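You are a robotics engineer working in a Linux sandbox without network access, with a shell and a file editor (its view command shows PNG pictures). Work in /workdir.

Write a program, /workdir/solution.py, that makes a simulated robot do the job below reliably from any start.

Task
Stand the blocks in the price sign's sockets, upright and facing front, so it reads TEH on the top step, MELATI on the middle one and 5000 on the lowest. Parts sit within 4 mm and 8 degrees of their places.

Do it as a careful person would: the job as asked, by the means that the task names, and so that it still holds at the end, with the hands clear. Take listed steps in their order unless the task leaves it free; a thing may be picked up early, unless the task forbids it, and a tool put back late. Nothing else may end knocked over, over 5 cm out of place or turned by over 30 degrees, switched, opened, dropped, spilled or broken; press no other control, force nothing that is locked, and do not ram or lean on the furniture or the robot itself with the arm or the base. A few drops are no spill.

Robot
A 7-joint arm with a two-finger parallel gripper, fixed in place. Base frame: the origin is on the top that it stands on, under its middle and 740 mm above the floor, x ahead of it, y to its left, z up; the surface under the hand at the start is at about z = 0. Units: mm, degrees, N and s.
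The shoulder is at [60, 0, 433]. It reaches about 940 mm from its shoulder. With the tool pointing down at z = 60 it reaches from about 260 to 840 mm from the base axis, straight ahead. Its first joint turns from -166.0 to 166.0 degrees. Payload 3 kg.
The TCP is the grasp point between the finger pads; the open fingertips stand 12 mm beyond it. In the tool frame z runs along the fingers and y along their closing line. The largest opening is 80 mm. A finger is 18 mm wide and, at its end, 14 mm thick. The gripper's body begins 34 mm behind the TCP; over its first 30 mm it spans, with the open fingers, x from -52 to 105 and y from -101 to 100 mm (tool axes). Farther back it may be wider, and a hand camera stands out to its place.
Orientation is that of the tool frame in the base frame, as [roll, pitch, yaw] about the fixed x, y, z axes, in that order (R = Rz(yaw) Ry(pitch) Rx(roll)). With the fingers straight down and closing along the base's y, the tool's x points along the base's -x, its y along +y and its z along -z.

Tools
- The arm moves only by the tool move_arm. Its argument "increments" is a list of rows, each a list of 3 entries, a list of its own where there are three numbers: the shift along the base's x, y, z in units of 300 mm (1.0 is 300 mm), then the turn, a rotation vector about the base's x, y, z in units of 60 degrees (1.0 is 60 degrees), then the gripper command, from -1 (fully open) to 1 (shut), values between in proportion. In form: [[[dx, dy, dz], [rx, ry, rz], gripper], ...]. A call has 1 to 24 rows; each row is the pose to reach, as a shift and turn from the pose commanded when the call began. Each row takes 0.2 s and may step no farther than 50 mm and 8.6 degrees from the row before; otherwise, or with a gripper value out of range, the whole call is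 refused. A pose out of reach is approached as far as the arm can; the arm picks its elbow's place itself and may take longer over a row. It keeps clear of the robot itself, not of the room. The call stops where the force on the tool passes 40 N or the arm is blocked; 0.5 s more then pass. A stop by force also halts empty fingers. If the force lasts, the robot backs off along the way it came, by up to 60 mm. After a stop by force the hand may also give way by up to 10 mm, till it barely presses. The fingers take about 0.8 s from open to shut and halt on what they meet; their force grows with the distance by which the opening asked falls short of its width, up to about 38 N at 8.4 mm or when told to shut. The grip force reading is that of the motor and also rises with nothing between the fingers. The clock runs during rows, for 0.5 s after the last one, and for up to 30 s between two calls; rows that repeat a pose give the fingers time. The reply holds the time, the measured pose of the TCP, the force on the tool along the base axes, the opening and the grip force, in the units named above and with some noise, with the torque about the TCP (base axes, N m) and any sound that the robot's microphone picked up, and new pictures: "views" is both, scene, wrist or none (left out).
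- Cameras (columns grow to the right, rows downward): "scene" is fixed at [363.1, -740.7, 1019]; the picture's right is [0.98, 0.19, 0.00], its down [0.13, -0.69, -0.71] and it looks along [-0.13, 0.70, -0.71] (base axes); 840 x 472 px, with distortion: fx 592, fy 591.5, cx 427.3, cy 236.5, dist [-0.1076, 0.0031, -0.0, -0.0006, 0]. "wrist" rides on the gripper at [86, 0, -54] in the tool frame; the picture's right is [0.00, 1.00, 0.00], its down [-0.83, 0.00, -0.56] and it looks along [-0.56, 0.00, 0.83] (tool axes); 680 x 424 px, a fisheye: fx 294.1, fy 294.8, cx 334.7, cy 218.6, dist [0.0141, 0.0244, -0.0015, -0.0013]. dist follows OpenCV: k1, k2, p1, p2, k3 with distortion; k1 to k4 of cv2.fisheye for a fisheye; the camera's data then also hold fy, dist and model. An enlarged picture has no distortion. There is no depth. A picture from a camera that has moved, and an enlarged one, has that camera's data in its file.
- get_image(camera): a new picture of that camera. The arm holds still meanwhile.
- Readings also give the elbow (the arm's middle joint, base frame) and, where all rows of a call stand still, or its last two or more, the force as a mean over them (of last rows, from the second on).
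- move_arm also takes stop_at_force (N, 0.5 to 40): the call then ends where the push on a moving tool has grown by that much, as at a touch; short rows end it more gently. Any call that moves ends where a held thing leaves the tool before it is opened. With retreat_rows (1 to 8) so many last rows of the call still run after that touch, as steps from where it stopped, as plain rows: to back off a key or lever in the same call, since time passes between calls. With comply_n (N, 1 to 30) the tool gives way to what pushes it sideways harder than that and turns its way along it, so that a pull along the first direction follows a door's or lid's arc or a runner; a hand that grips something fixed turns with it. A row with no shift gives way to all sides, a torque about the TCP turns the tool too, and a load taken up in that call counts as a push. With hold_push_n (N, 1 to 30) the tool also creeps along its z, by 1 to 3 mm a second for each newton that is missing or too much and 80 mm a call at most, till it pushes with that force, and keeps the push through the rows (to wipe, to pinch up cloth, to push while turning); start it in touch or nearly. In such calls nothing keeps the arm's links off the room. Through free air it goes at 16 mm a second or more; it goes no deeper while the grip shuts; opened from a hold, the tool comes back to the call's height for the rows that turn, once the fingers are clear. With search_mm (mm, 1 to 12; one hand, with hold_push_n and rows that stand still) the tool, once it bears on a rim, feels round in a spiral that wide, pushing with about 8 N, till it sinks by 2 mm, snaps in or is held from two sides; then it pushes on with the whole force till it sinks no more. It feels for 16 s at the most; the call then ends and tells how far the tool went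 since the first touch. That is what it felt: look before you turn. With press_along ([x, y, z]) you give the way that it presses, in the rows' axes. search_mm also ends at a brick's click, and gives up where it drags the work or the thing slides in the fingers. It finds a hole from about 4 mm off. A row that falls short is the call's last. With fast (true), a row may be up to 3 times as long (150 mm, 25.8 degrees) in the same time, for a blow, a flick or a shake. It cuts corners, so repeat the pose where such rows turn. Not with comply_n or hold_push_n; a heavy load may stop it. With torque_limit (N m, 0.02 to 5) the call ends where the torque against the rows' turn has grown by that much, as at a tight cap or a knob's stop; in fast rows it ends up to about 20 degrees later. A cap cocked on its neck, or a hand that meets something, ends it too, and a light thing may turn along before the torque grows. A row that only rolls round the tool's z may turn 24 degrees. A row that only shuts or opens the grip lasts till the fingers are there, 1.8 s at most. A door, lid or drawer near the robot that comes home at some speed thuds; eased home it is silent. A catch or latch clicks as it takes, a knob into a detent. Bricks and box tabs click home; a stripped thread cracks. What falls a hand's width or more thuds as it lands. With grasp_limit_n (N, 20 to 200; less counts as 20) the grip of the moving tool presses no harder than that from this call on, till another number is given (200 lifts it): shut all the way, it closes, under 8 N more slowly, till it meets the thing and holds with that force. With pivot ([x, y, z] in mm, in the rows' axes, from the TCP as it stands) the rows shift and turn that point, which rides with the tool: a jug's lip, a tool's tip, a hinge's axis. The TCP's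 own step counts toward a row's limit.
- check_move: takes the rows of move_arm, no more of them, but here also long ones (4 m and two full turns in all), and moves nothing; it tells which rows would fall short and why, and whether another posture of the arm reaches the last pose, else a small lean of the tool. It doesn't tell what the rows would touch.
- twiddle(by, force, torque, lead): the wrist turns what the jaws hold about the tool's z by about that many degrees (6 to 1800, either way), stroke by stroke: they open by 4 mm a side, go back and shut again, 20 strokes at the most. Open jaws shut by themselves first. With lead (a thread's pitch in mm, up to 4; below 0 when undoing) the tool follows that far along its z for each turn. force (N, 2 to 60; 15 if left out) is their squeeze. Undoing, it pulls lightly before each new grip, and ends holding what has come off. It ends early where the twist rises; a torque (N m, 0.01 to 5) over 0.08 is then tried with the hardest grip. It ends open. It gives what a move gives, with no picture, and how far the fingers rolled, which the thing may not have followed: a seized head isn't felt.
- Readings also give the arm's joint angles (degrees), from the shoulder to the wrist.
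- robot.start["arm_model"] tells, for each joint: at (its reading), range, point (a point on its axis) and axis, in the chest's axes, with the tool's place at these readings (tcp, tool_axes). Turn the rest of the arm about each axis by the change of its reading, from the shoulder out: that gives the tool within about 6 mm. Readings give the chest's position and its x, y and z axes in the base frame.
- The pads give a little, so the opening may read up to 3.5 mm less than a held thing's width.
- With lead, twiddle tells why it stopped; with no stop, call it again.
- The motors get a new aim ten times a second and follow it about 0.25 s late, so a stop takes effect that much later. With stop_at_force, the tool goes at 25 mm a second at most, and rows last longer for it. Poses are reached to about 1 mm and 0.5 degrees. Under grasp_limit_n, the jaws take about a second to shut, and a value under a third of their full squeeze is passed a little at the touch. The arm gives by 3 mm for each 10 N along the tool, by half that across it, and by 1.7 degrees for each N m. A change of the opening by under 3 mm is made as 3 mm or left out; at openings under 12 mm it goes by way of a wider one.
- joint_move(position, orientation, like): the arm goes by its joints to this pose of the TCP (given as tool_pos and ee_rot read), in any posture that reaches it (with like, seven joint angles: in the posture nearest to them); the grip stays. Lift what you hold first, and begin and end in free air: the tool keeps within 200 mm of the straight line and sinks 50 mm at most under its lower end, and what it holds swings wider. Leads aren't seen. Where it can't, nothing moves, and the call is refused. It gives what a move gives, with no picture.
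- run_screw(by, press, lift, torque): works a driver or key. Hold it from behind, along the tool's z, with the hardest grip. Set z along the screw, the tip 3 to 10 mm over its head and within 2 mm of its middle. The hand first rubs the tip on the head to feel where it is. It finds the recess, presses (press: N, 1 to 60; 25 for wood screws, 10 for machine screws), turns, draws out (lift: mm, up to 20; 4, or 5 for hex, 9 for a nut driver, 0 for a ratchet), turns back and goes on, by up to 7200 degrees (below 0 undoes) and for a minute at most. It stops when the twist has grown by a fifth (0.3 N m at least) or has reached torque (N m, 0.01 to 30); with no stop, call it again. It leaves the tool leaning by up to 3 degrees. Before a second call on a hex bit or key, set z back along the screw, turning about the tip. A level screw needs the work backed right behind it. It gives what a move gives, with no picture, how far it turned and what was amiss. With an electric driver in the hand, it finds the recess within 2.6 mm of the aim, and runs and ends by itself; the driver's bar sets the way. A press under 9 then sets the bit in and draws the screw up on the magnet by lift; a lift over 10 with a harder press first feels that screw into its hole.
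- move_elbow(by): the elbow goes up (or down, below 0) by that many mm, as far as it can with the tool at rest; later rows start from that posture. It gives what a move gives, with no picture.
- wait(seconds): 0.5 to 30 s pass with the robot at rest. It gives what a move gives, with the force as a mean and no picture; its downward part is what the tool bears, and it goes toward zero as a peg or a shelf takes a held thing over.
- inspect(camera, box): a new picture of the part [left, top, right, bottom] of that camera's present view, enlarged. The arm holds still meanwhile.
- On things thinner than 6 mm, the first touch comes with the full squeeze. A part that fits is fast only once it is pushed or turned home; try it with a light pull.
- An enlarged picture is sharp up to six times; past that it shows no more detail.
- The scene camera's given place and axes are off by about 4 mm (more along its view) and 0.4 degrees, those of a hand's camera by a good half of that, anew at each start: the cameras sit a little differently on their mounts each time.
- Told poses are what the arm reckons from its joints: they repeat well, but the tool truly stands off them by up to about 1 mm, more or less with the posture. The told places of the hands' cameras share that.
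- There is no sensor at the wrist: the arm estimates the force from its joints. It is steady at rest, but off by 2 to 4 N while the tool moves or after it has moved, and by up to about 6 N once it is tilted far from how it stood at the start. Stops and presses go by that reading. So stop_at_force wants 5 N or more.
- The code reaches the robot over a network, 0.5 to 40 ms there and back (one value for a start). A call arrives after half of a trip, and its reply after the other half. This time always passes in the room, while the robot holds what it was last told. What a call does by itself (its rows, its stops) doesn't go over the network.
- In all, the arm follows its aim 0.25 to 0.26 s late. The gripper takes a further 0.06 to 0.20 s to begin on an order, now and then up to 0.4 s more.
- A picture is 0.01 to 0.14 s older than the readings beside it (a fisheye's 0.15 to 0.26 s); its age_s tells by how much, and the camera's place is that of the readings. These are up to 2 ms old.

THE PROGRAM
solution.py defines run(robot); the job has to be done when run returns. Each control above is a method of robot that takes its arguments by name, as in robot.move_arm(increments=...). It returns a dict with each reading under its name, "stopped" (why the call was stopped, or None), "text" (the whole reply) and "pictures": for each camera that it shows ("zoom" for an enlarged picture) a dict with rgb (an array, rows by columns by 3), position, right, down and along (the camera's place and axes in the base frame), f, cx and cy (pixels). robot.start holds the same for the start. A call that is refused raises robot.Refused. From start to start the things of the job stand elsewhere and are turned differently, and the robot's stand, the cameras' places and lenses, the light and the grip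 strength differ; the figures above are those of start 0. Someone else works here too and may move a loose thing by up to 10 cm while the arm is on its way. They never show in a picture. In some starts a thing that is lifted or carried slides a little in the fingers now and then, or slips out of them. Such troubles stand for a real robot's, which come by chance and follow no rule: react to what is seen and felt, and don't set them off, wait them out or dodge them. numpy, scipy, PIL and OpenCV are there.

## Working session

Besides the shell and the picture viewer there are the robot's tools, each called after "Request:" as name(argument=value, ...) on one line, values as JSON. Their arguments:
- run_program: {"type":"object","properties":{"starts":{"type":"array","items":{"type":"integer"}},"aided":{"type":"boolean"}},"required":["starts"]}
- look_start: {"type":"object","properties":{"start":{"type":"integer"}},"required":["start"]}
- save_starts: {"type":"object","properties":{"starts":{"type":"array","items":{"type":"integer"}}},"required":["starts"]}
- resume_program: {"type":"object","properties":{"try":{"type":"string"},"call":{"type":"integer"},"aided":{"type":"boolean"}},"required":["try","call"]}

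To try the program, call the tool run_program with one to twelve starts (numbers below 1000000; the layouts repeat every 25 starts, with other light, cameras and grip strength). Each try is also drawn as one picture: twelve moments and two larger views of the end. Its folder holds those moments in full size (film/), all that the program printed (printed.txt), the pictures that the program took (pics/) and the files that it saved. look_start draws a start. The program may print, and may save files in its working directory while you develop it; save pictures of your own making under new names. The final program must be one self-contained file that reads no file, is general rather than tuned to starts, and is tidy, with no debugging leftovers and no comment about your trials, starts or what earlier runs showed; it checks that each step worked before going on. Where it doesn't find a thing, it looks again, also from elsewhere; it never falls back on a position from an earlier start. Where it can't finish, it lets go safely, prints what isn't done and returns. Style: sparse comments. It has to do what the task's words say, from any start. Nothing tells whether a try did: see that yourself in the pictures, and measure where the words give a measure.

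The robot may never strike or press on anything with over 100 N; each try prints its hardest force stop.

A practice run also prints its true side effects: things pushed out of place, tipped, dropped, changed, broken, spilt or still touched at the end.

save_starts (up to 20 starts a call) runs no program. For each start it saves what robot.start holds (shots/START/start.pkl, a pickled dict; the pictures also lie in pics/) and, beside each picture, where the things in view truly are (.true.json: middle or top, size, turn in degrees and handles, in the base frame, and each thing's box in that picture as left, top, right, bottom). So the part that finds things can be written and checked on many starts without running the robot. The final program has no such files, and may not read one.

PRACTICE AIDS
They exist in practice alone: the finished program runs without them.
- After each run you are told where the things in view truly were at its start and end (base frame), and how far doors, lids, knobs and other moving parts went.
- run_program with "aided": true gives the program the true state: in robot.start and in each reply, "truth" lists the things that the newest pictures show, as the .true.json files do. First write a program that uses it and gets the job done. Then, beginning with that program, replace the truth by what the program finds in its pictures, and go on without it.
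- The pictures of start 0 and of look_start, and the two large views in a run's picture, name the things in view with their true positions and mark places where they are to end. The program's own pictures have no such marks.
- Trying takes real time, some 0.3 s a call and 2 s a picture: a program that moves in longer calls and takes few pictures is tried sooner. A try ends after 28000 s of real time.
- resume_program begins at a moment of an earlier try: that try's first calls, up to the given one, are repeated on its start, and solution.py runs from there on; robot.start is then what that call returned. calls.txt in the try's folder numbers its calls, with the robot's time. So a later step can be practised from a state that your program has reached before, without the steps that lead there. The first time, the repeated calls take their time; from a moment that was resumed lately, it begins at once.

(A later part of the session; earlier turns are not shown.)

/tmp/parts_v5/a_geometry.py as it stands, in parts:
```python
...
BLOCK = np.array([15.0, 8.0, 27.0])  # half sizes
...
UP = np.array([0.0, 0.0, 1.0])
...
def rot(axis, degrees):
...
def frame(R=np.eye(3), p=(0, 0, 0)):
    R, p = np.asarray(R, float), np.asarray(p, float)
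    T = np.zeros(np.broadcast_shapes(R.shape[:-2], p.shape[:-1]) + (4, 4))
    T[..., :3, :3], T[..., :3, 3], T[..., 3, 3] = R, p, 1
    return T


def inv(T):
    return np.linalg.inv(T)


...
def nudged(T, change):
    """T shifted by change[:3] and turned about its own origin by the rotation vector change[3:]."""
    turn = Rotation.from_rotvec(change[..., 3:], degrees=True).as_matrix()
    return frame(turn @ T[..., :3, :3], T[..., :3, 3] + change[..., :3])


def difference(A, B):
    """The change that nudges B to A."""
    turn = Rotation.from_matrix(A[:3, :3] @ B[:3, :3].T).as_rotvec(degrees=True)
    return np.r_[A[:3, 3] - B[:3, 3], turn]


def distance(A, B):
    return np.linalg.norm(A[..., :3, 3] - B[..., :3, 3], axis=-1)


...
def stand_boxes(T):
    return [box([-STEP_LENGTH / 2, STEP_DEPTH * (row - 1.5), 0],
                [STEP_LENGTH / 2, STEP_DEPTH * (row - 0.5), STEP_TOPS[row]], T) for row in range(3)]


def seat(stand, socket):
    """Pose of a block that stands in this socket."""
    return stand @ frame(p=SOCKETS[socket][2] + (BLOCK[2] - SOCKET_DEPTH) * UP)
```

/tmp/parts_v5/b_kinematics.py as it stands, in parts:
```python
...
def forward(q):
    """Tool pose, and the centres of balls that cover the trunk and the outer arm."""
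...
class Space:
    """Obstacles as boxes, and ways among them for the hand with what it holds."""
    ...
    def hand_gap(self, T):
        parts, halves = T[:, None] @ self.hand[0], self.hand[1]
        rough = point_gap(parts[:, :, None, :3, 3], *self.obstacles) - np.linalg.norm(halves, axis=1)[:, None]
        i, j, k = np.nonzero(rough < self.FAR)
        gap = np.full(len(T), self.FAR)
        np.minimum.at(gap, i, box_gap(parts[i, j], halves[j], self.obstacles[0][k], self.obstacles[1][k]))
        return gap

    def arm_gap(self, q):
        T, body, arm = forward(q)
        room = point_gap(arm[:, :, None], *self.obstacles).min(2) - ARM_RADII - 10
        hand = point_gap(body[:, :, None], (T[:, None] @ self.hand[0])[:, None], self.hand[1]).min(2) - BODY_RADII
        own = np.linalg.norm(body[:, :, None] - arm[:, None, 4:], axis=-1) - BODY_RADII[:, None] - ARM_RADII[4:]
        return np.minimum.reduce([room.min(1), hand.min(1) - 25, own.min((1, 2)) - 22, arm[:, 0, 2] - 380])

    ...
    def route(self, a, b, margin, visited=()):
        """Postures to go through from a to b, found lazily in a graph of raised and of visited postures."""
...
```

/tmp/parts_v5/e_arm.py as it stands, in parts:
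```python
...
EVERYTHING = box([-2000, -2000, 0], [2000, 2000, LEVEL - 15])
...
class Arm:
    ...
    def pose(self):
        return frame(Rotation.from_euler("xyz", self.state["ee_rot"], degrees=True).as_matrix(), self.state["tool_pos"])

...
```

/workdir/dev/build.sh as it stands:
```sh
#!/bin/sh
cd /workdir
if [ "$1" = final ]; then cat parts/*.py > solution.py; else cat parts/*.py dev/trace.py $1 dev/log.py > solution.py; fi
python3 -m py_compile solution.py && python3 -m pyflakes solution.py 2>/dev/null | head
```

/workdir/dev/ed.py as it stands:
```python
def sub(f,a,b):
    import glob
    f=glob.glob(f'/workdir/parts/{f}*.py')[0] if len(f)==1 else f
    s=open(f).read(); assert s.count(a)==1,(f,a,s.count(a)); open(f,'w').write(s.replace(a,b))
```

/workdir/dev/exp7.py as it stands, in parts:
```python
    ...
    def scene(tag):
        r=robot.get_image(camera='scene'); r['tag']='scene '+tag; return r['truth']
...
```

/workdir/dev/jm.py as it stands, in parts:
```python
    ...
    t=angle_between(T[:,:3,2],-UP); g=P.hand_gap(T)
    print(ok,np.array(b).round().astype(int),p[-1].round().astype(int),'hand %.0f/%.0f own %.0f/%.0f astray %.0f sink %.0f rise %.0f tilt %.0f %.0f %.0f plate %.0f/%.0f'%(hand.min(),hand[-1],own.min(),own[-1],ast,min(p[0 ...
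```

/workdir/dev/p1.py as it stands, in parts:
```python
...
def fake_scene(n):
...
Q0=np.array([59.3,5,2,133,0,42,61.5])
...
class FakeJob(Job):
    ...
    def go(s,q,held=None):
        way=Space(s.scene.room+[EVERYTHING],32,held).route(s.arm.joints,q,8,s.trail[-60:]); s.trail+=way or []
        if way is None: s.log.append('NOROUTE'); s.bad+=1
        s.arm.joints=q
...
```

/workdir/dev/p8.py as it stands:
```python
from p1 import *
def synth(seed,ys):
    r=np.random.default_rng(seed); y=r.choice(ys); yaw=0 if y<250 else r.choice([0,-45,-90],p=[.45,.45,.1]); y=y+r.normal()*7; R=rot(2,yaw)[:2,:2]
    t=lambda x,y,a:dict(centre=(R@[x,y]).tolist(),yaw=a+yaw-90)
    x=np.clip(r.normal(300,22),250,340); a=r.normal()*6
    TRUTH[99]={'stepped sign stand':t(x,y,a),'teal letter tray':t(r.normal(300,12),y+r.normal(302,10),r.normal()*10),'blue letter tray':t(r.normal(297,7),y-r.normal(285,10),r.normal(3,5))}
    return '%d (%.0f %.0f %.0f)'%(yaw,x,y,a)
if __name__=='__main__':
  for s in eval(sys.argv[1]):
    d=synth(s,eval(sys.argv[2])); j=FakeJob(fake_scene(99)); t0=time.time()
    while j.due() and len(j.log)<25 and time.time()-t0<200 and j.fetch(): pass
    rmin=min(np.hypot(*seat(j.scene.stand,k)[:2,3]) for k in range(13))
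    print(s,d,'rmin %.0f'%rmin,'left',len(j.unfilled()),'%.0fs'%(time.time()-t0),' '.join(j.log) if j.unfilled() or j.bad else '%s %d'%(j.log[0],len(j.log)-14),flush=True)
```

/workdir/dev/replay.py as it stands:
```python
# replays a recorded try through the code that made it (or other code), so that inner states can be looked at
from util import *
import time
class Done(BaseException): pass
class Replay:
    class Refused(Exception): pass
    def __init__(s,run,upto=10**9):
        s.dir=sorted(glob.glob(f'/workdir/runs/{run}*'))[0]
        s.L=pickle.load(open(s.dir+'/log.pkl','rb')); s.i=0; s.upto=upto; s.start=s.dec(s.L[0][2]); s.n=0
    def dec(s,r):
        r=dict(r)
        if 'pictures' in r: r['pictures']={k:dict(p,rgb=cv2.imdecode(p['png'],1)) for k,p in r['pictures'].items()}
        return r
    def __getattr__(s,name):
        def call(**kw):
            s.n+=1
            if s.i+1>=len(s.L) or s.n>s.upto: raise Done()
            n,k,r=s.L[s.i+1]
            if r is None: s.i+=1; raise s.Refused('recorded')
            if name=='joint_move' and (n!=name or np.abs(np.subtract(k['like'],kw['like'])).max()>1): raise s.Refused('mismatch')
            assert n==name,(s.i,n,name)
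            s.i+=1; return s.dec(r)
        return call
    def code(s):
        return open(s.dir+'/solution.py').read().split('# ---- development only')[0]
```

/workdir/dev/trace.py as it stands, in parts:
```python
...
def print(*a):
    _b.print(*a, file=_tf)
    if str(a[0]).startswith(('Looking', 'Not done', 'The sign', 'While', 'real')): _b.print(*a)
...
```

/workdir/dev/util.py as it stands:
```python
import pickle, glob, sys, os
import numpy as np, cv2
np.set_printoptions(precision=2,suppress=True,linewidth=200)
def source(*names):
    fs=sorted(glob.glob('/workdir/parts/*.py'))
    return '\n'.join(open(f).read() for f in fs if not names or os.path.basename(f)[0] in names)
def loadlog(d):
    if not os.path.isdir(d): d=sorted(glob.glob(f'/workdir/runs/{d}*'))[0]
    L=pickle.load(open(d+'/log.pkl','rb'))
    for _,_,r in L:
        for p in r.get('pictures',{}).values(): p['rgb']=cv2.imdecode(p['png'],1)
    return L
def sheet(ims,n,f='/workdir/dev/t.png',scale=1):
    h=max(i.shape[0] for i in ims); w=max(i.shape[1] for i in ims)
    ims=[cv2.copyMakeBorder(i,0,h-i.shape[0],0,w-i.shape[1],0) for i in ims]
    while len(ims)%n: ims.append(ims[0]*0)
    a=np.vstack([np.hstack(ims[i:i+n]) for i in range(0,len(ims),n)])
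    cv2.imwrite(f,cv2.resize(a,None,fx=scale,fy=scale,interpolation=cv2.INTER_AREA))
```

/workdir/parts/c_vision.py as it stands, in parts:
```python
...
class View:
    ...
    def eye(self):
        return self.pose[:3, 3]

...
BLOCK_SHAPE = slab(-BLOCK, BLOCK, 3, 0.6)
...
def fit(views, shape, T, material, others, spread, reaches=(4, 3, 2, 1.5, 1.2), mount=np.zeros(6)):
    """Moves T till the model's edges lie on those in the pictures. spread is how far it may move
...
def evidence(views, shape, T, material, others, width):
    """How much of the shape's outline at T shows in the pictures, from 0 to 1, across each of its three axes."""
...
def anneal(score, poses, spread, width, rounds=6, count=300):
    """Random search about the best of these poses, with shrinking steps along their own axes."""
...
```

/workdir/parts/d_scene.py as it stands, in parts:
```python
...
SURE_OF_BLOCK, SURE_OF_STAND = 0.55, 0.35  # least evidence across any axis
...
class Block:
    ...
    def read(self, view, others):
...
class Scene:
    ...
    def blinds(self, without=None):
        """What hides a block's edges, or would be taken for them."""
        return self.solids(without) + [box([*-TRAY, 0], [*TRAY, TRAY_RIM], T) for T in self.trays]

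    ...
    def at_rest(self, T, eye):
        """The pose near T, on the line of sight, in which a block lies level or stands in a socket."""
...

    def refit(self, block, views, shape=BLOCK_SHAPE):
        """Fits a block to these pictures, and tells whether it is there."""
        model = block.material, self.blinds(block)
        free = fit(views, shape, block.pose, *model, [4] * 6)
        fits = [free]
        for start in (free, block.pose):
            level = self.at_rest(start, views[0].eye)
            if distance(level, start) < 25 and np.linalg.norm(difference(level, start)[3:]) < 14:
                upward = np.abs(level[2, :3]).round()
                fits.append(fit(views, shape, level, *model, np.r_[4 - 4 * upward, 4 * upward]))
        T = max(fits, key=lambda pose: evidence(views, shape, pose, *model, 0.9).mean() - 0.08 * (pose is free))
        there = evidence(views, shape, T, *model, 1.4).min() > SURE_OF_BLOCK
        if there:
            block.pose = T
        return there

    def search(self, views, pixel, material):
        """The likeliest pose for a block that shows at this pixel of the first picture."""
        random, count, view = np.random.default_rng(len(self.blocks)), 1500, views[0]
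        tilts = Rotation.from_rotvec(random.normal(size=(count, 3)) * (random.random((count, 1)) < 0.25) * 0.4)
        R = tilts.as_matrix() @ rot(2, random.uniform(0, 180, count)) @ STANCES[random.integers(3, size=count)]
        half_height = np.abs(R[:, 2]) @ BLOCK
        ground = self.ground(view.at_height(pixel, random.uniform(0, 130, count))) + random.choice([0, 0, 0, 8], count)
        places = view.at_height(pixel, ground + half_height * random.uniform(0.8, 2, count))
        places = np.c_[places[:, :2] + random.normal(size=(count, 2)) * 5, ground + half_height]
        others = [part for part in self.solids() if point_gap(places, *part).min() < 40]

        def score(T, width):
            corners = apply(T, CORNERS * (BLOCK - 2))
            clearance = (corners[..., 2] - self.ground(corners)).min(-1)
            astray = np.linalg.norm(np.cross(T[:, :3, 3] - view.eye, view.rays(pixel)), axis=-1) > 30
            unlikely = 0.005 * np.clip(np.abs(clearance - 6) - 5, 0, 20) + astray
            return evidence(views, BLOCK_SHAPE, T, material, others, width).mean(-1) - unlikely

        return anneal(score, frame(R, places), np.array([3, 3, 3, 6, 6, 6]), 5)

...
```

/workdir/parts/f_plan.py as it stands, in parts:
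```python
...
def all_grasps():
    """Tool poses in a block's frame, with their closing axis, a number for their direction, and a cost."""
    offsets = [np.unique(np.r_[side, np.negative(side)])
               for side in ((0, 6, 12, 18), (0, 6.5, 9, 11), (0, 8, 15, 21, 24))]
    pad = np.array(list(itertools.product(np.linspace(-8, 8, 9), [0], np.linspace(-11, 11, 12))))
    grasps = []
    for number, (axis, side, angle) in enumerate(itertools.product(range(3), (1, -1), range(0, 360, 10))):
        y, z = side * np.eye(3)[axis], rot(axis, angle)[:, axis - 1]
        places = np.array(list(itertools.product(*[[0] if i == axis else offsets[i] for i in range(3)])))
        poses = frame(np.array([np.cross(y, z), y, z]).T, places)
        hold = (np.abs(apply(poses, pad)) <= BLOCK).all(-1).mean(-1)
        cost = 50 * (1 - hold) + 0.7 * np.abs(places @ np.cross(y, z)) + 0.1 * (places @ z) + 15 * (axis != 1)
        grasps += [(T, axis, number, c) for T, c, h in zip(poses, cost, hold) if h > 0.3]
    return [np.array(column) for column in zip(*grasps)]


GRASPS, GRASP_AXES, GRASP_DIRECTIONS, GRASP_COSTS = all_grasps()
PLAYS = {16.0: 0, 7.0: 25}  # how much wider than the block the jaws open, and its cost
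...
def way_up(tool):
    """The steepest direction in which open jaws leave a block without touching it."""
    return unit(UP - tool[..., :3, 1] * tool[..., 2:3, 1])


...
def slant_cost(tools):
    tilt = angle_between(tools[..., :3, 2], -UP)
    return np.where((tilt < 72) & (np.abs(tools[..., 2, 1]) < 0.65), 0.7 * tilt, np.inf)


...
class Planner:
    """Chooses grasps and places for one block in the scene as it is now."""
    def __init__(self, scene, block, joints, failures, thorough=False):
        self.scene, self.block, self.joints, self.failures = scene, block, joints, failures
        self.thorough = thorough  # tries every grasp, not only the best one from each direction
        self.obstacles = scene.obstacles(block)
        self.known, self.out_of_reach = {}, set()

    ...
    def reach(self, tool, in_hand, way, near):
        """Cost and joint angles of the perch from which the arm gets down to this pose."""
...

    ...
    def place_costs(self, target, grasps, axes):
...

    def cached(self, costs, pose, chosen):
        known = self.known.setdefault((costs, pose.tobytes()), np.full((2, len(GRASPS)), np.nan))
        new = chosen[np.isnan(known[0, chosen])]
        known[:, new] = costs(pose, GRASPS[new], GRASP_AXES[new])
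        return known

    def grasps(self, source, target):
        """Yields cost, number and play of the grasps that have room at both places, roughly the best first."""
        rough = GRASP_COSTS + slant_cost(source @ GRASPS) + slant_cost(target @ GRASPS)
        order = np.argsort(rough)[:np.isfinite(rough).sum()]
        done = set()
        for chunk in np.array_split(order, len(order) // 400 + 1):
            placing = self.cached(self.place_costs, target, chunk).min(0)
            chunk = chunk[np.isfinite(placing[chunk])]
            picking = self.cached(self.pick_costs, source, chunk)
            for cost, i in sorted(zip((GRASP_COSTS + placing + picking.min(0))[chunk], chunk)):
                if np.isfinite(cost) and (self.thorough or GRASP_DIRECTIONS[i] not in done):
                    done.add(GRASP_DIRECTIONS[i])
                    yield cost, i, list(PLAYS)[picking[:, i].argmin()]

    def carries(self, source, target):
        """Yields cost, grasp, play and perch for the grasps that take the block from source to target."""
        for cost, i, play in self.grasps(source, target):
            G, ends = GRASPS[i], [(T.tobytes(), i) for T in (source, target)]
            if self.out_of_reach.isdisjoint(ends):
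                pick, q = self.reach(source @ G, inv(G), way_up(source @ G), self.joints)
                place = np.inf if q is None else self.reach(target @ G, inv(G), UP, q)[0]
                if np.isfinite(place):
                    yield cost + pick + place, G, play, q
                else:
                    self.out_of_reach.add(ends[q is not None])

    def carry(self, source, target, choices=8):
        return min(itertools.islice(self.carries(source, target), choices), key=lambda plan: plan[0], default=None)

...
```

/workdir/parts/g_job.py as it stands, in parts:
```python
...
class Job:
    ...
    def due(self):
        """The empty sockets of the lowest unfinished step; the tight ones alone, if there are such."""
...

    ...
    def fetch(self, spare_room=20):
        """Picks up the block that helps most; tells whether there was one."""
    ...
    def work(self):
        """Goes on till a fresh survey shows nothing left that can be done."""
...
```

View /workdir/dev/t.png

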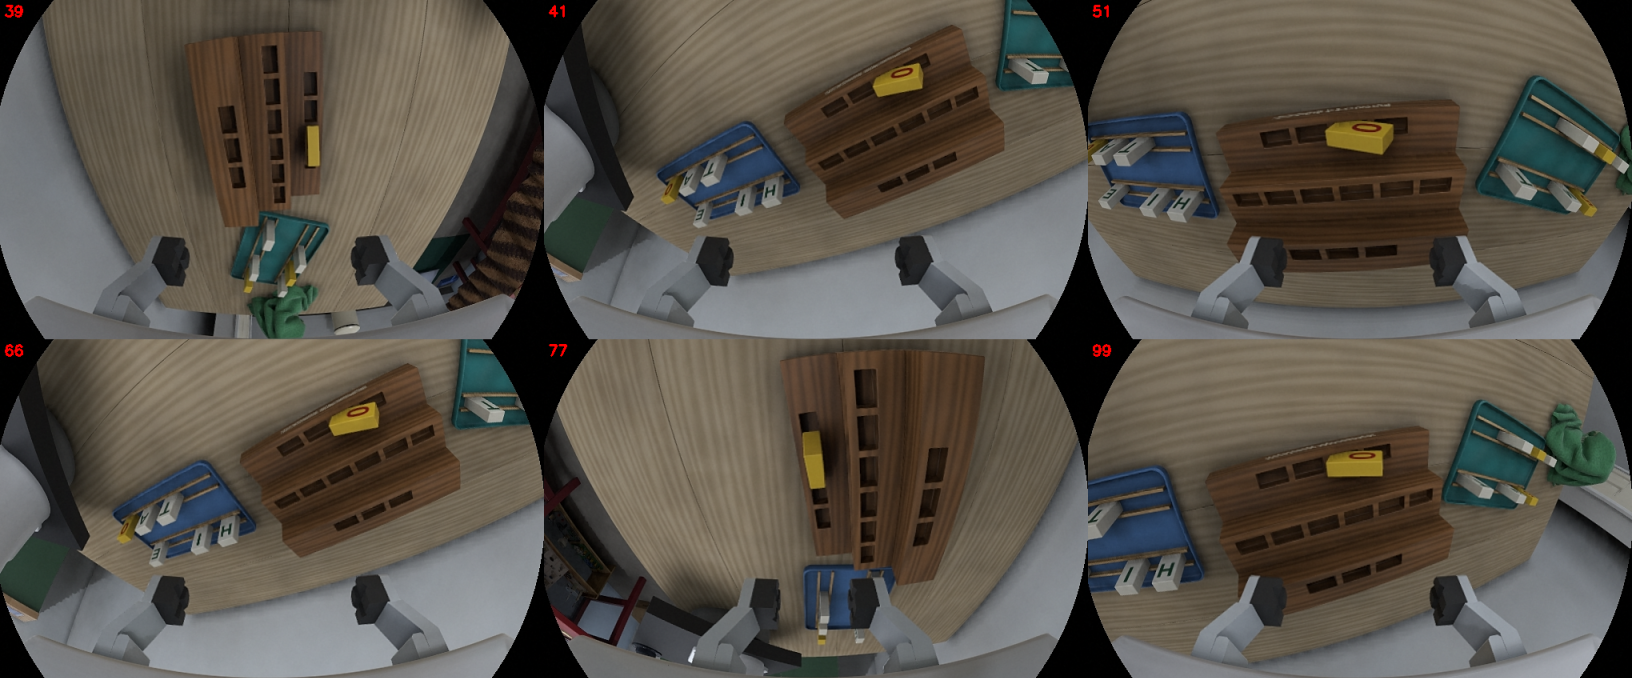

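```bash
cd /workdir/dev; cat > ad1.py <<'E'
# all admitted blocks of a try, with their evidence and that of a free search round them
from replay import *
for run in sys.argv[1:]:
    R=Replay(run); G={'print':lambda *a:None}; exec(R.code(),G); globals().update({k:v for k,v in G.items() if k not in('print','run')})
    job=G['Job'](R); f=G['Scene'].refit; n=0
    def rf(s,block,views,shape=BLOCK_SHAPE):
        global n
        r=f(s,block,views,shape); model=block.material,s.blinds(block); T=block.pose; n+=1
        sc=lambda T,w: evidence(views,shape,T,*model,w).mean(-1); e0=sc(T,.9)
        if e0<.85 and (r or len(views)==1):
            t0=time.process_time(); st=np.random.default_rng(0).normal(size=(600,6))*[3,3,3,10,10,10]
            U=anneal(sc,T@nudged(np.eye(4),st),np.array([1.5,1.5,1.5,4,4,4]),2.5); U=fit(views,shape,U,*model,[3]*6,(2,1.5,1.2,1.2))
            if sc(U,.9)>e0+.04 or not r: print(run[4:],R.i,len(views),r,T[:3,3].round(),'%.2f %.2f'%(e0,sc(U,.9)),difference(U,T).round(1),'%.1fs'%(time.process_time()-t0),flush=True)
        return r
    G['Scene'].refit=rf
    try: job.work()
    except (Done,AssertionError) as e: print('ended',repr(e))
    print(run,n)
E
timeout 550 python3 ad1.py 030_start311; cat /tmp/p8a.txt /tmp/p8b.txt
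```

```text
start311 42 4 True [505. 151.  41.] 0.73 0.98 [  0.7   1.3  -0.2  22.5 -13.1   3.8] 0.5s
start311 44 3 True [ 270. -201.   31.] 0.84 0.93 [ 1.7  5.5  1.6  2.4 -1.1  0.5] 0.4s
start311 51 1 True [505. 153.  41.] 0.66 0.98 [  1.8  -1.2  -0.6  21.9 -15.3   5.5] 0.2s
start311 69 4 True [506. 153.  43.] 0.81 0.98 [ 0.8 -1.6 -3.2  8.6 -5.6  6.7] 0.6s
start311 77 1 False [506. 153.  43.] 0.53 0.98 [ 1.8 -1.4 -2.9  4.4 -9.4  5.8] 0.2s
start311 89 4 True [506. 151.  41.] 0.78 0.98 [ -0.3   1.2  -0.2  23.1 -12.9  -0.2] 0.5s
start311 404 4 True [589.  95. 105.] 0.84 0.89 [  5.4  -3.3   0.1  -8.3 -12.9  -1.3] 0.7s
030_start311 159
0 0 (302 444 -3) rmin 454 left 10 271s [] 0(y -10/-10):24 0(y -10/-10):24 0(y -10/-10):24 M>table0(y 50/50):21 L>table0(y 50/50):24
1 -90 (271 292 5) rmin 318 left 0 16s [] 0
2 0 (250 437 11) rmin 423 left 10 268s [] 0:21 0(y -10/-10):24 0(y -10/-10):24 M>table0(y -20/-20):21 L>table0(y 50/50):8
3 0 (288 443 -3) rmin 444 left 0 35s [] 2
4 -45 (315 402 -10) rmin 424 left 0 37s [] 1
5 -45 (309 388 7) rmin 415 left 0 34s [] 1
6 0 (297 272 6) rmin 322 left 0 28s [] 0
7 -45 (280 438 -3) rmin 436 left 0 30s [] 1
8 -90 (292 380 -14) rmin 391 left 0 24s [] 0
9 0 (314 278 7) rmin 340 left 0 49s [] 2
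100 0 (317 -198 3) rmin 294 left 0 130s [] 3
101 0 (313 86 4) rmin 261 left 0 23s [3] 0
102 0 (321 115 -6) rmin 265 left 0 21s [] 0
103 0 (314 181 -7) rmin 282 left 0 19s [] 0
104 0 (286 194 -0) rmin 266 left 12 228s [2, 3] 0(x 20/20):21 M>table0 T>table0 A>table0(x 10/10):24 E>table0 E>table0(x 0/0) T>table0(x 10/10):0 5>table0
105 0 (340 109 -0) rmin 286 left 0 21s [] 0
106 0 (311 192 -1) rmin 286 left 0 24s [] 5:21 0(y 10/10):24 0:21 0(y -10/-10):24 M E L A(y -10/-10):21 T(y 20/20) I T(x -10/-10):8 E NOROUTE H
107 0 (299 -113 11) rmin 241 left 0 27s [0] 1
108 0 (340 -100 -7) rmin 292 left 0 20s [] 0
109 0 (300 198 -8) rmin 278 left 0 23s [3] 0
110 0 (327 191 -0) rmin 301 left 0 19s [] 0
111 0 (303 94 -4) rmin 244 left 12 242s [2, 3] 0(x 10/10):24 L>table0 E>table0 A>table0(y 10/10) E>table0 M>table0(y -10/-10)
```

```bash
kill -- -$(cat /tmp/bash_jobs.1000/8507ba3396f7/pid); cd /workdir/dev; cat > p9.py <<'E'
# map of where a block can be put on the lowest step by its faces, near the robot
from p1 import *
import p1
def grasps(zs,xs):
    return [frame(rot(2,f)@rot(1,180+t),[x,0,z]) for z in zs for t in (0,10,-10,20,-20,30,-30) for x in xs for f in (0,180)]
sets=[grasps((21,24),(0,6,-6,12,-12)),grasps((27,),(0,6,-6)),grasps((30,),(0,6,-6))]
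for y in eval(sys.argv[1]):
    row=''
    for x in range(200,281,10):
        sc=fake_scene(0); sc.stand=frame(rot(2,-90),[x+58,y+19,0]); T=seat(sc.stand,2); pl=Planner(sc,None,Q0,[]); pl.obstacles=sc.room+stand_boxes(sc.stand)+[(seat(sc.stand,k),BLOCK) for k in (1,3)]; ch='.'
        for n,S in enumerate(sets):
            S=np.array(S); c=np.min(pl.place_costs(T,S,np.ones(len(S),int)),0)
            if any(pl.reach(T@G,inv(G),UP,Q0)[1] is not None for G in S[np.isfinite(c)]): ch='#12'[n]; break
        row+=' '+ch
    print('%5d'%y,row,flush=True)
E
python3 p9.py "range(-200,20,20)" > /tmp/a.txt & python3 p9.py "range(20,260,20)" > /tmp/b.txt; wait; cat /tmp/a.txt /tmp/b.txt
```

```text
 -200  # # # # # # # # #
 -180  # # # # # # # # #
 -160  # # # # # # # # #
 -140  # # # # # # # # #
 -120  # # # # # # # # #
 -100  . . . 1 1 # # # #
  -80  . . . . . # # # #
  -60  . . . . . . # # #
  -40  . . . . . . # # #
  -20  . . . . . . . . #
    0  . . . . . . . . #
   20  . . . . . . . . #
   40  . . . . . . # # #
   60  . . . . . . # # #
   80  . . . . . # # # #
  100  . . 1 1 1 # # # #
  120  . 1 1 1 1 # # # #
  140  1 1 1 1 1 # # # #
  160  1 1 1 1 1 # # # #
  180  1 1 1 # # # # # #
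  200  # # # # # # # # #
  220  # # # # # # # # #
  240  # # # # # # # # #
```

```bash
cd /workdir/dev; python3 - <<'E'
from ed import sub
sub('f','(0, 8, 15, 21, 24))]','(0, 8, 15, 21, 24, 27))]')
sub('f','''        cost = 50 * (1 - hold) + 0.7 * np.abs(places @ np.cross(y, z)) + 0.1 * (places @ z) + 15 * (axis != 1)
''','''        cost = (50 * (1 - hold) + 200 * np.maximum(0.6 - hold, 0)
                + 0.7 * np.abs(places @ np.cross(y, z)) + 0.1 * (places @ z) + 15 * (axis != 1))
''')
s=open('/workdir/parts/f_plan.py').read()
a=s.index('    def cached('); b=s.index('    def carry(')
s=s[:a]+'''    def cached(self, costs, pose, chosen):
        known = self.known.setdefault((costs, pose.tobytes()), np.full((2, len(GRASPS)), np.nan, np.float32))
        new = chosen[np.isnan(known[0, chosen])]
        known[:, new] = costs(pose, GRASPS[new], GRASP_AXES[new])
        return known

    def grasps(self, source, target, barred):
        """Yields cost, number and play of the grasps that have room at both places, roughly the best first."""
        rough = np.where(barred, np.inf, GRASP_COSTS + slant_cost(source @ GRASPS) + slant_cost(target @ GRASPS))
        order = np.argsort(rough)[:np.isfinite(rough).sum()]
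        done = set()
        for chunk in np.array_split(order, len(order) // 400 + 1):
            chunk = chunk[~np.isinf(self.cached(self.pick_costs, source, chunk[:0])[:, chunk].min(0))]
            placing = self.cached(self.place_costs, target, chunk).min(0)
            chunk = chunk[np.isfinite(placing[chunk])]
            picking = self.cached(self.pick_costs, source, chunk)
            for cost, i in sorted(zip((GRASP_COSTS + placing + picking.min(0))[chunk], chunk)):
                if np.isfinite(cost) and (self.thorough or GRASP_DIRECTIONS[i] not in done):
                    done.add(GRASP_DIRECTIONS[i])
                    yield cost, i, list(PLAYS)[picking[:, i].argmin()]

    def carries(self, source, target):
        """Yields cost, grasp, play and perch for the grasps that take the block from source to target."""
        here, there = (self.out_of_reach.setdefault(T.tobytes(), np.zeros(len(GRASPS), bool)) for T in (source, target))
        for cost, i, play in self.grasps(source, target, self.thorough & (here | there)):
            if not here[i] and not there[i]:
                G = GRASPS[i]
                pick, q = self.reach(source @ G, inv(G), way_up(source @ G), self.joints)
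                place = 0 if q is None else self.reach(target @ G, inv(G), UP, q)[0]
                here[i], there[i] = np.isinf([pick, place])
                if np.isfinite(pick + place):
                    yield cost + pick + place, G, play, q

'''+s[b:]
s=s.replace('self.known, self.out_of_reach = {}, set()','self.known, self.out_of_reach = {}, {}')
open('/workdir/parts/f_plan.py','w').write(s)
E
sed -i 's/time.time()-t0<200/time.time()-t0<400/' p8.py
timeout 570 python3 p8.py "[0]" "[190,290,390,440]" > /tmp/p8a.txt 2>&1 & timeout 570 python3 p8.py "[104,111,106,100,107]" "[-100,100,190,-200]" > /tmp/p8b.txt 2>&1;  timeout 200 python3 p1.py 23 14; wait; cat /tmp/p8a.txt /tmp/p8b.txt
```

```text
23 left [] 53s [0] 5>table0 5(x 30/30):21 0(y 10/10):24 0(y 10/10):24 0(y -10/-10):24 M E L(y 10/10) A T(y -10/-10) I(y -10/-10) T E H
14 left [] 20s [] 5(y 10/10):24 0^(y 10/10):24 0^:24 0^(y 10/10):27 M E L(y 10/10) A(y -10/-10) T I T(y -10/-10):8 E H
0 0 (302 444 -3) rmin 454 left 10 143s [] 0(y -10/-10):24 0(y -10/-10):24 0(y -10/-10):24 M>table0(y 50/50):21 L>table0(y 50/50):24
104 0 (286 194 -0) rmin 266 left 0 19s [] 0
111 0 (303 94 -4) rmin 244 left 0 19s [3] 0
106 0 (311 192 -1) rmin 286 left 0 21s [] 5:21 0(y 10/10):24 0:21 0(y -10/-10):24 M E L A(y -10/-10):21 T(y 20/20) I T(x -10/-10):8 E NOROUTE H
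100 0 (317 -198 3) rmin 294 left 0 95s [] 3
107 0 (299 -113 11) rmin 241 left 0 29s [0] 1
```

```bash
cd /workdir/dev; python3 - <<'E'
from ed import sub
sub('f','''    def cached(self, costs, pose, chosen):
        known = self.known.setdefault((costs, pose.tobytes()), np.full((2, len(GRASPS)), np.nan, np.float32))
        new = chosen[np.isnan(known[0, chosen])]
''','''    def cached(self, costs, pose, chosen=()):
        """The costs of all grasps at this pose, as far as they are known once the chosen ones are worked out."""
        known = self.known.setdefault((costs, pose.tobytes()), np.full((2, len(GRASPS)), np.nan, np.float32))
        new = [i for i in chosen if np.isnan(known[0, i])]
''')
sub('f','''        rough = np.where(barred, np.inf, GRASP_COSTS + slant_cost(source @ GRASPS) + slant_cost(target @ GRASPS))
''','''        rough = GRASP_COSTS + slant_cost(source @ GRASPS) + slant_cost(target @ GRASPS)
        rough[barred | np.isinf(self.cached(self.pick_costs, source)).all(0)] = np.inf
''')
sub('f','''            chunk = chunk[~np.isinf(self.cached(self.pick_costs, source, chunk[:0])[:, chunk].min(0))]
''','')
E
cat > p10.py <<'E'
from p8 import *
d=synth(106,[-100,100,190,-200]); j=FakeJob(fake_scene(99)); go=j.go
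def g(q,held=None):
    a=j.arm.joints; b=j.bad; go(q,held)
    if j.bad>b:
        print(a.round(),forward(a)[0][:3,3],q.round(),forward(q)[0][:3,3],held is not None); sp=Space(j.scene.room+[EVERYTHING],32,held); print(sp.arm_gap(np.array([a,q])),sp.hand_gap(forward(np.array([a,q]))[0]))
        print([sp.route(x,Q0,8) is not None for x in (a,q)]); pickle.dump((a,q,held,j.scene.room,j.trail),open('/tmp/nr.pkl','wb'))
j.go=g
while j.due() and j.fetch(): pass
E
python3 p10.py
```

```text
[  9.  -1.  25. 165.   2.  16. -57.] [352.82 191.53 197.  ] [ 115.   65.  -87.  169.   88.   65. -141.] [340.97  -5.68 197.  ] False
[94.87 43.95] [30. 30.]
[True, True]
```

```bash
cd /workdir/dev; python3 - <<'E'
s=open('/workdir/parts/d_scene.py').read()
a=s.index('    def refit('); b=s.index('    def search(')
s=s[:a]+'''    def refit(self, block, views, shape=BLOCK_SHAPE):
        """Fits a block to these pictures, and tells whether it is there."""
        model = block.material, self.blinds(block)

        def score(T, width=0.9):
            return evidence(views, shape, T, *model, width).mean(-1)

        def fit_from(guess):
            free = fit(views, shape, guess, *model, [4] * 6)
            fits = [free]
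            for start in (free, guess):
                level = self.at_rest(start, views[0].eye)
                if distance(level, start) < 25 and np.linalg.norm(difference(level, start)[3:]) < 14:
                    upward = np.abs(level[2, :3]).round()
                    fits.append(fit(views, shape, level, *model, np.r_[4 - 4 * upward, 4 * upward]))
            return max(fits, key=lambda T: score(T) - 0.08 * (T is free))

        best = fit_from(block.pose)
        if score(best) < 0.85:  # it may lean, with a corner in a socket or on a rail
            steps = np.random.default_rng(0).normal(size=(600, 6)) * [3, 3, 3, 10, 10, 10]
            other = fit_from(anneal(score, best @ nudged(np.eye(4), steps), np.array([1.5, 1.5, 1.5, 4, 4, 4]), 2.5))
            if score(other) > max(score(best) + 0.1, 0.85):
                best = other
        there = evidence(views, shape, best, *model, 1.4).min() > SURE_OF_BLOCK
        if there:
            block.pose = best
        return there

'''+s[b:]
open('/workdir/parts/d_scene.py','w').write(s)
E
cat > ad2.py <<'E'
# replays tries; shows where the present refit would differ from the one that ran
from replay import *
import copy,textwrap
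src=open('/workdir/parts/d_scene.py').read(); src=textwrap.dedent(src[src.index('    def refit('):src.index('    def search(')])
for run in sys.argv[1:]:
    R=Replay(run); G={'print':lambda *a:None}; exec(R.code(),G); exec(src,G); globals().update({k:v for k,v in G.items() if k not in('print','run')})
    job=G['Job'](R); f=G['Scene'].refit; n=0
    def rf(s,block,views,shape=BLOCK_SHAPE):
        global n
        T0=block.pose; r2=refit(s,block,views,shape); U=block.pose; block.pose=T0
        r=f(s,block,views,shape); model=block.material,s.blinds(block); T=block.pose; n+=1
        sc=lambda T: evidence(views,shape,T,*model,.9).mean(-1)
        if r!=r2 or np.abs(difference(U,T)).max()>.5: print(run[4:],R.i,len(views),r,r2,U[:3,3].round(),'tilt %.0f'%np.degrees(np.arccos(min(np.abs(U[2,:3]).max(),1))),'%.2f %.2f'%(sc(T),sc(U)),difference(U,T).round(1),flush=True)
        return r
    G['Scene'].refit=rf
    try: job.work()
    except (Done,AssertionError) as e: print('ended',repr(e))
    print(run,n,flush=True)
E
python3 ad2.py 030_start311 030_start219 029_start219 029_start213 027_start1014 028_start1051 027_start1017 030_start301 > /tmp/a.txt 2>&1 & python3 ad2.py 028_start1022 028_start1019 028_start1045 030_start323 029_start221 029_start209 030_start307 > /tmp/b.txt 2>&1; wait; cat /tmp/a.txt /tmp/b.txt
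```

```text
Still running in the background as job /tmp/bash_jobs.1000/15cfeb34780e (pid 4440).
```

```bash
sleep 120; cat /tmp/a.txt /tmp/b.txt; ps aux | grep ad2 | head
```

```text
start311 42 4 True True [506. 152.  41.] tilt 26 0.73 0.98 [  0.7   1.4  -0.3  22.6 -13.1   4.2]
start311 51 1 True True [506. 152.  40.] tilt 26 0.66 0.98 [  1.7  -1.1  -0.6  21.6 -15.1   5. ]
start311 69 4 True True [507. 151.  39.] tilt 25 0.81 0.96 [ 1.2 -1.6 -4.1  6.6 -7.8  5.7]
start311 77 1 False True [509. 153.  44.] tilt 24 0.53 0.98 [ 3.3 -0.3  1.4  4.6 -8.2  6. ]
start311 89 4 True True [506. 152.  41.] tilt 26 0.78 0.98 [ -0.3   1.1  -0.2  22.9 -13.1  -0.3]
start311 117 4 False True [302. -58.  31.] tilt 0 0.54 0.95 [ -3.7   1.5  -2.4   1.6   0.8 -22.1]
030_start311 159
030_start219 83
start219 46 2 False True [349. 729.  31.] tilt 0 0.55 0.88 [  9.4  18.1 -11.3 -21.5  10.5  22.4]
start219 47 4 True True [249. 140.  31.] tilt 0 0.69 0.87 [ -3.2  -0.4   0.    0.    0.1 -14.7]
start219 59 4 True True [253.  84.  39.] tilt 1 0.68 0.85 [ 0.3  0.1 -1.3  0.5  1.8 -4.6]
start219 79 4 True True [249. 140.  31.] tilt 0 0.70 0.87 [ -3.1  -0.5  -0.   -0.    0.  -15. ]
start219 80 3 True True [348. 728.  31.] tilt 0 0.63 0.97 [-4.5  1.3  0.  -0.   0.  24.7]
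start219 197 3 False True [253. 144.  31.] tilt 0 0.60 0.87 [  3.8  -7.6   0.1  -7.5   0.1 -21.6]
start219 199 4 True True [261. 684.  31.] tilt 0 0.74 0.93 [-3.4  0.6 -0.  -0.   0.  16.4]
start219 199 4 True True [353. 734.  31.] tilt 0 0.77 0.95 [-1.5  0.7  0.  -0.  -0.  10.9]
start219 264 3 False True [252. 145.  31.] tilt 0 0.57 0.88 [  1.   -6.3   0.9  -6.4  -0.2 -28.4]
start219 289 4 True True [253. 144.  31.] tilt 0 0.60 0.94 [ 2.5  0.3 -0.   0.   0.  40.5]
start219 318 3 False True [252. 144.  31.] tilt 0 0.51 0.86 [  2.9  -5.5  -2.4  -1.9  -0.7 -28.7]
start219 320 4 True True [262. 686.  31.] tilt 0 0.66 0.86 [ 0.4 10.5 -8.3 -3.   0.8 23.3]
start219 320 4 True True [353. 734.  31.] tilt 0 0.74 0.95 [ 1.7  7.4 -7.1 -4.8  2.8 18.6]
start219 343 4 True True [261. 684.  31.] tilt 0 0.66 0.91 [-4.1  1.  -0.   0.  -0.  19.8]
start219 343 4 True True [352. 733.  31.] tilt 0 0.77 0.95 [ 1.3  6.4 -6.6 -4.1  3.1 17.3]
029_start219 377
start213 92 3 False True [244.  34.  31.] tilt 0 0.59 0.88 [ 0.6 -0.7  1.6 -0.4  4.6 40.7]
029_start213 103
start1014 11 4 True True [339. 458.  31.] tilt 0 0.92 0.92 [ 0.1 -0.2  0.  -0.  -0.  -0.8]
start1014 12 4 True True [255. -74.  31.] tilt 0 0.92 0.93 [-0.1 -0.2 -0.  -0.  -0.  -0.6]
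start1014 244 1 False True [ 341. -188.   31.] tilt 0 0.23 0.98 [-6.3 -3.6  0.   0.   0.  -0.5]
start1014 307 4 True True [345. 184. 105.] tilt 0 0.83 0.84 [0.1 0.  0.  0.  0.  0.5]
027_start1014 75
028_start1051 129
start1017 12 4 True True [341.  43.  31.] tilt 0 0.91 0.93 [-0.5  0.7 -0.  -0.   0.   0.1]
start1017 17 4 True True [251. 693.  31.] tilt 0 0.87 0.87 [ 0.1  0.1 -0.  -0.  -0.  -0.6]
start1017 263 4 True True [283. 387.  73.] tilt 0 0.93 0.93 [-0.1 -0.3  0.  -0.  -0.  -0.7]
start1017 263 4 False True [339. 338. 105.] tilt 0 0.64 0.92 [  2.3   2.5  -8.9 -14.1  -1.5   9.3]
start1017 263 4 False True [339. 338. 105.] tilt 0 0.63 0.92 [  1.4   1.1 -13.7  -3.6  -2.3   8.3]
start1017 263 4 False True [339. 338. 105.] tilt 0 0.70 0.91 [  1.1   0.5 -12.5  -0.5   2.9  -1.9]
027_start1017 72
start1022 264 3 True True [273. -94.  31.] tilt 0 0.76 0.88 [ -2.8   2.8  -0.   -0.   -0.  -15.7]
028_start1022 148
028_start1019 109
028_start1045 96
start323 75 4 True True [357. 238.  31.] tilt 0 0.66 0.97 [-0.3  1.7 -4.1 -3.4 14.  28.9]
start323 75 4 True True [363. 122.  31.] tilt 0 0.73 0.96 [ -2.1  -1.5   0.   -0.    0.  -18.4]
030_start323 127
029_start221 74
029_start209 109
030_start307 64
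agent     4781  0.0  0.0   4320  2628 ?        S    11:01   0:00 grep ad2
```

```bash
cd /workdir; sleep 45; timeout 520 python3 dev/p1.py $(seq 0 12) > /tmp/p1a.txt 2>&1 & timeout 520 python3 dev/p1.py $(seq 13 24) > /tmp/p1b.txt 2>&1; wait; cat /tmp/p1a.txt /tmp/p1b.txt | sed -E 's/ [A-Z05](\(y -?[12]0\/-?[12]0\))?(:(8|21|24))?( |$)/ . /g; s/ [A-Z05](\(y -?[12]0\/-?[12]0\))?(:(8|21|24))?( |$)/ . /g'
```

```text
0 left [] 19s [] . . . . . . . . . . . . . 
1 left [] 34s [] . . . . . . . . . A>table0(x -10/-10):21 . T(x -10/-10):8 . . 
2 left [] 21s [] . . . 0>table0(x 30/30):21 . . . . . . . . . . 
3 left [] 22s [] . . . 0^(y -10/-10):27 . . . . . . T(x -10/-10):8 . . 
4 left [] 21s [] . . . 0>table0(x 10/10):21 . . . . . . . . . . 
5 left [] 22s [] . . . 0>table0(x 10/10):21 . . . . . . . . . . 
6 left [] 20s [] . . . . . . . . . . . . . 
7 left [] 48s [] . . 5>table0(y -30/-30) . 0>table0(x -10/-10):21 . . . . . . A>table0(x 30/30):21 . T(x 40/40):8 . . 
8 left [] 24s [] . . . . . . . A(y 50/50):24 . . T(x -10/-10):8 . . 
9 left [] 21s [] 5^(y -20/-20):24 . . 0>table0(x 30/30):21 . . . . . . . . . . 
10 left [] 18s [] . . . 0>table0(x 10/10):21 . . . . . . . . . . 
11 left [] 29s [] . . 0^(y -20/-20):24 5>table0(y 30/30):21 . . . L(y -30/-30) . . . . . . 
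12 left [] 19s [] 5^(y -20/-20):24 . . . . . . . . . . . . 
13 left [] 23s [] . . . . . . . A(y 50/50):24 . . T(x -10/-10):8 . . 
14 left [] 20s [] . 0^(y 10/10):24 0^:24 0^(y 10/10):27 . . . . . . . . . 
15 left [] 35s [] . . . 0>table0(x 10/10):21 . . . . . . A>table0(x -10/-10):21 . T(x 40/40):8 . . 
16 left [] 21s [] . . . 0>table0(x 10/10):21 . . . . . . . . . . 
17 left [] 34s [] . . . . . . . . . A>table0(x -10/-10):21 . T(x 40/40):8 . . 
18 left [] 25s [] . . . 0>table0(x -10/-10):21 . . . . . . . . . . 
19 left [] 33s [] . . 5>table0(y -30/-30) . 0>table0(x -10/-10):21 . . . . . . . . . . 
20 left [] 27s [] . . . . . . . . . A>table0(x 30/30):21 . T(x 40/40):8 . . 
21 left [] 15s [] . . . . . . . . . . . . . 
22 left [] 15s [] . . . 0^(y 20/20):24 . . . . . . . . . 
23 left [] 48s [0] 5>table0 5(x 30/30):21 . . . . . . . . . . . . 
24 left [] 19s [] 5^(y -20/-20):24 . . 0>table0(x 20/20):21 . . . . . . . . . . 
```

```bash
cd /workdir; dev/build.sh; cd dev; (nohup python3 mc.py "list(range(0,40))+list(range(1000,1040))" > /tmp/mc1.txt 2>&1 &); echo started
```

```text
started
```

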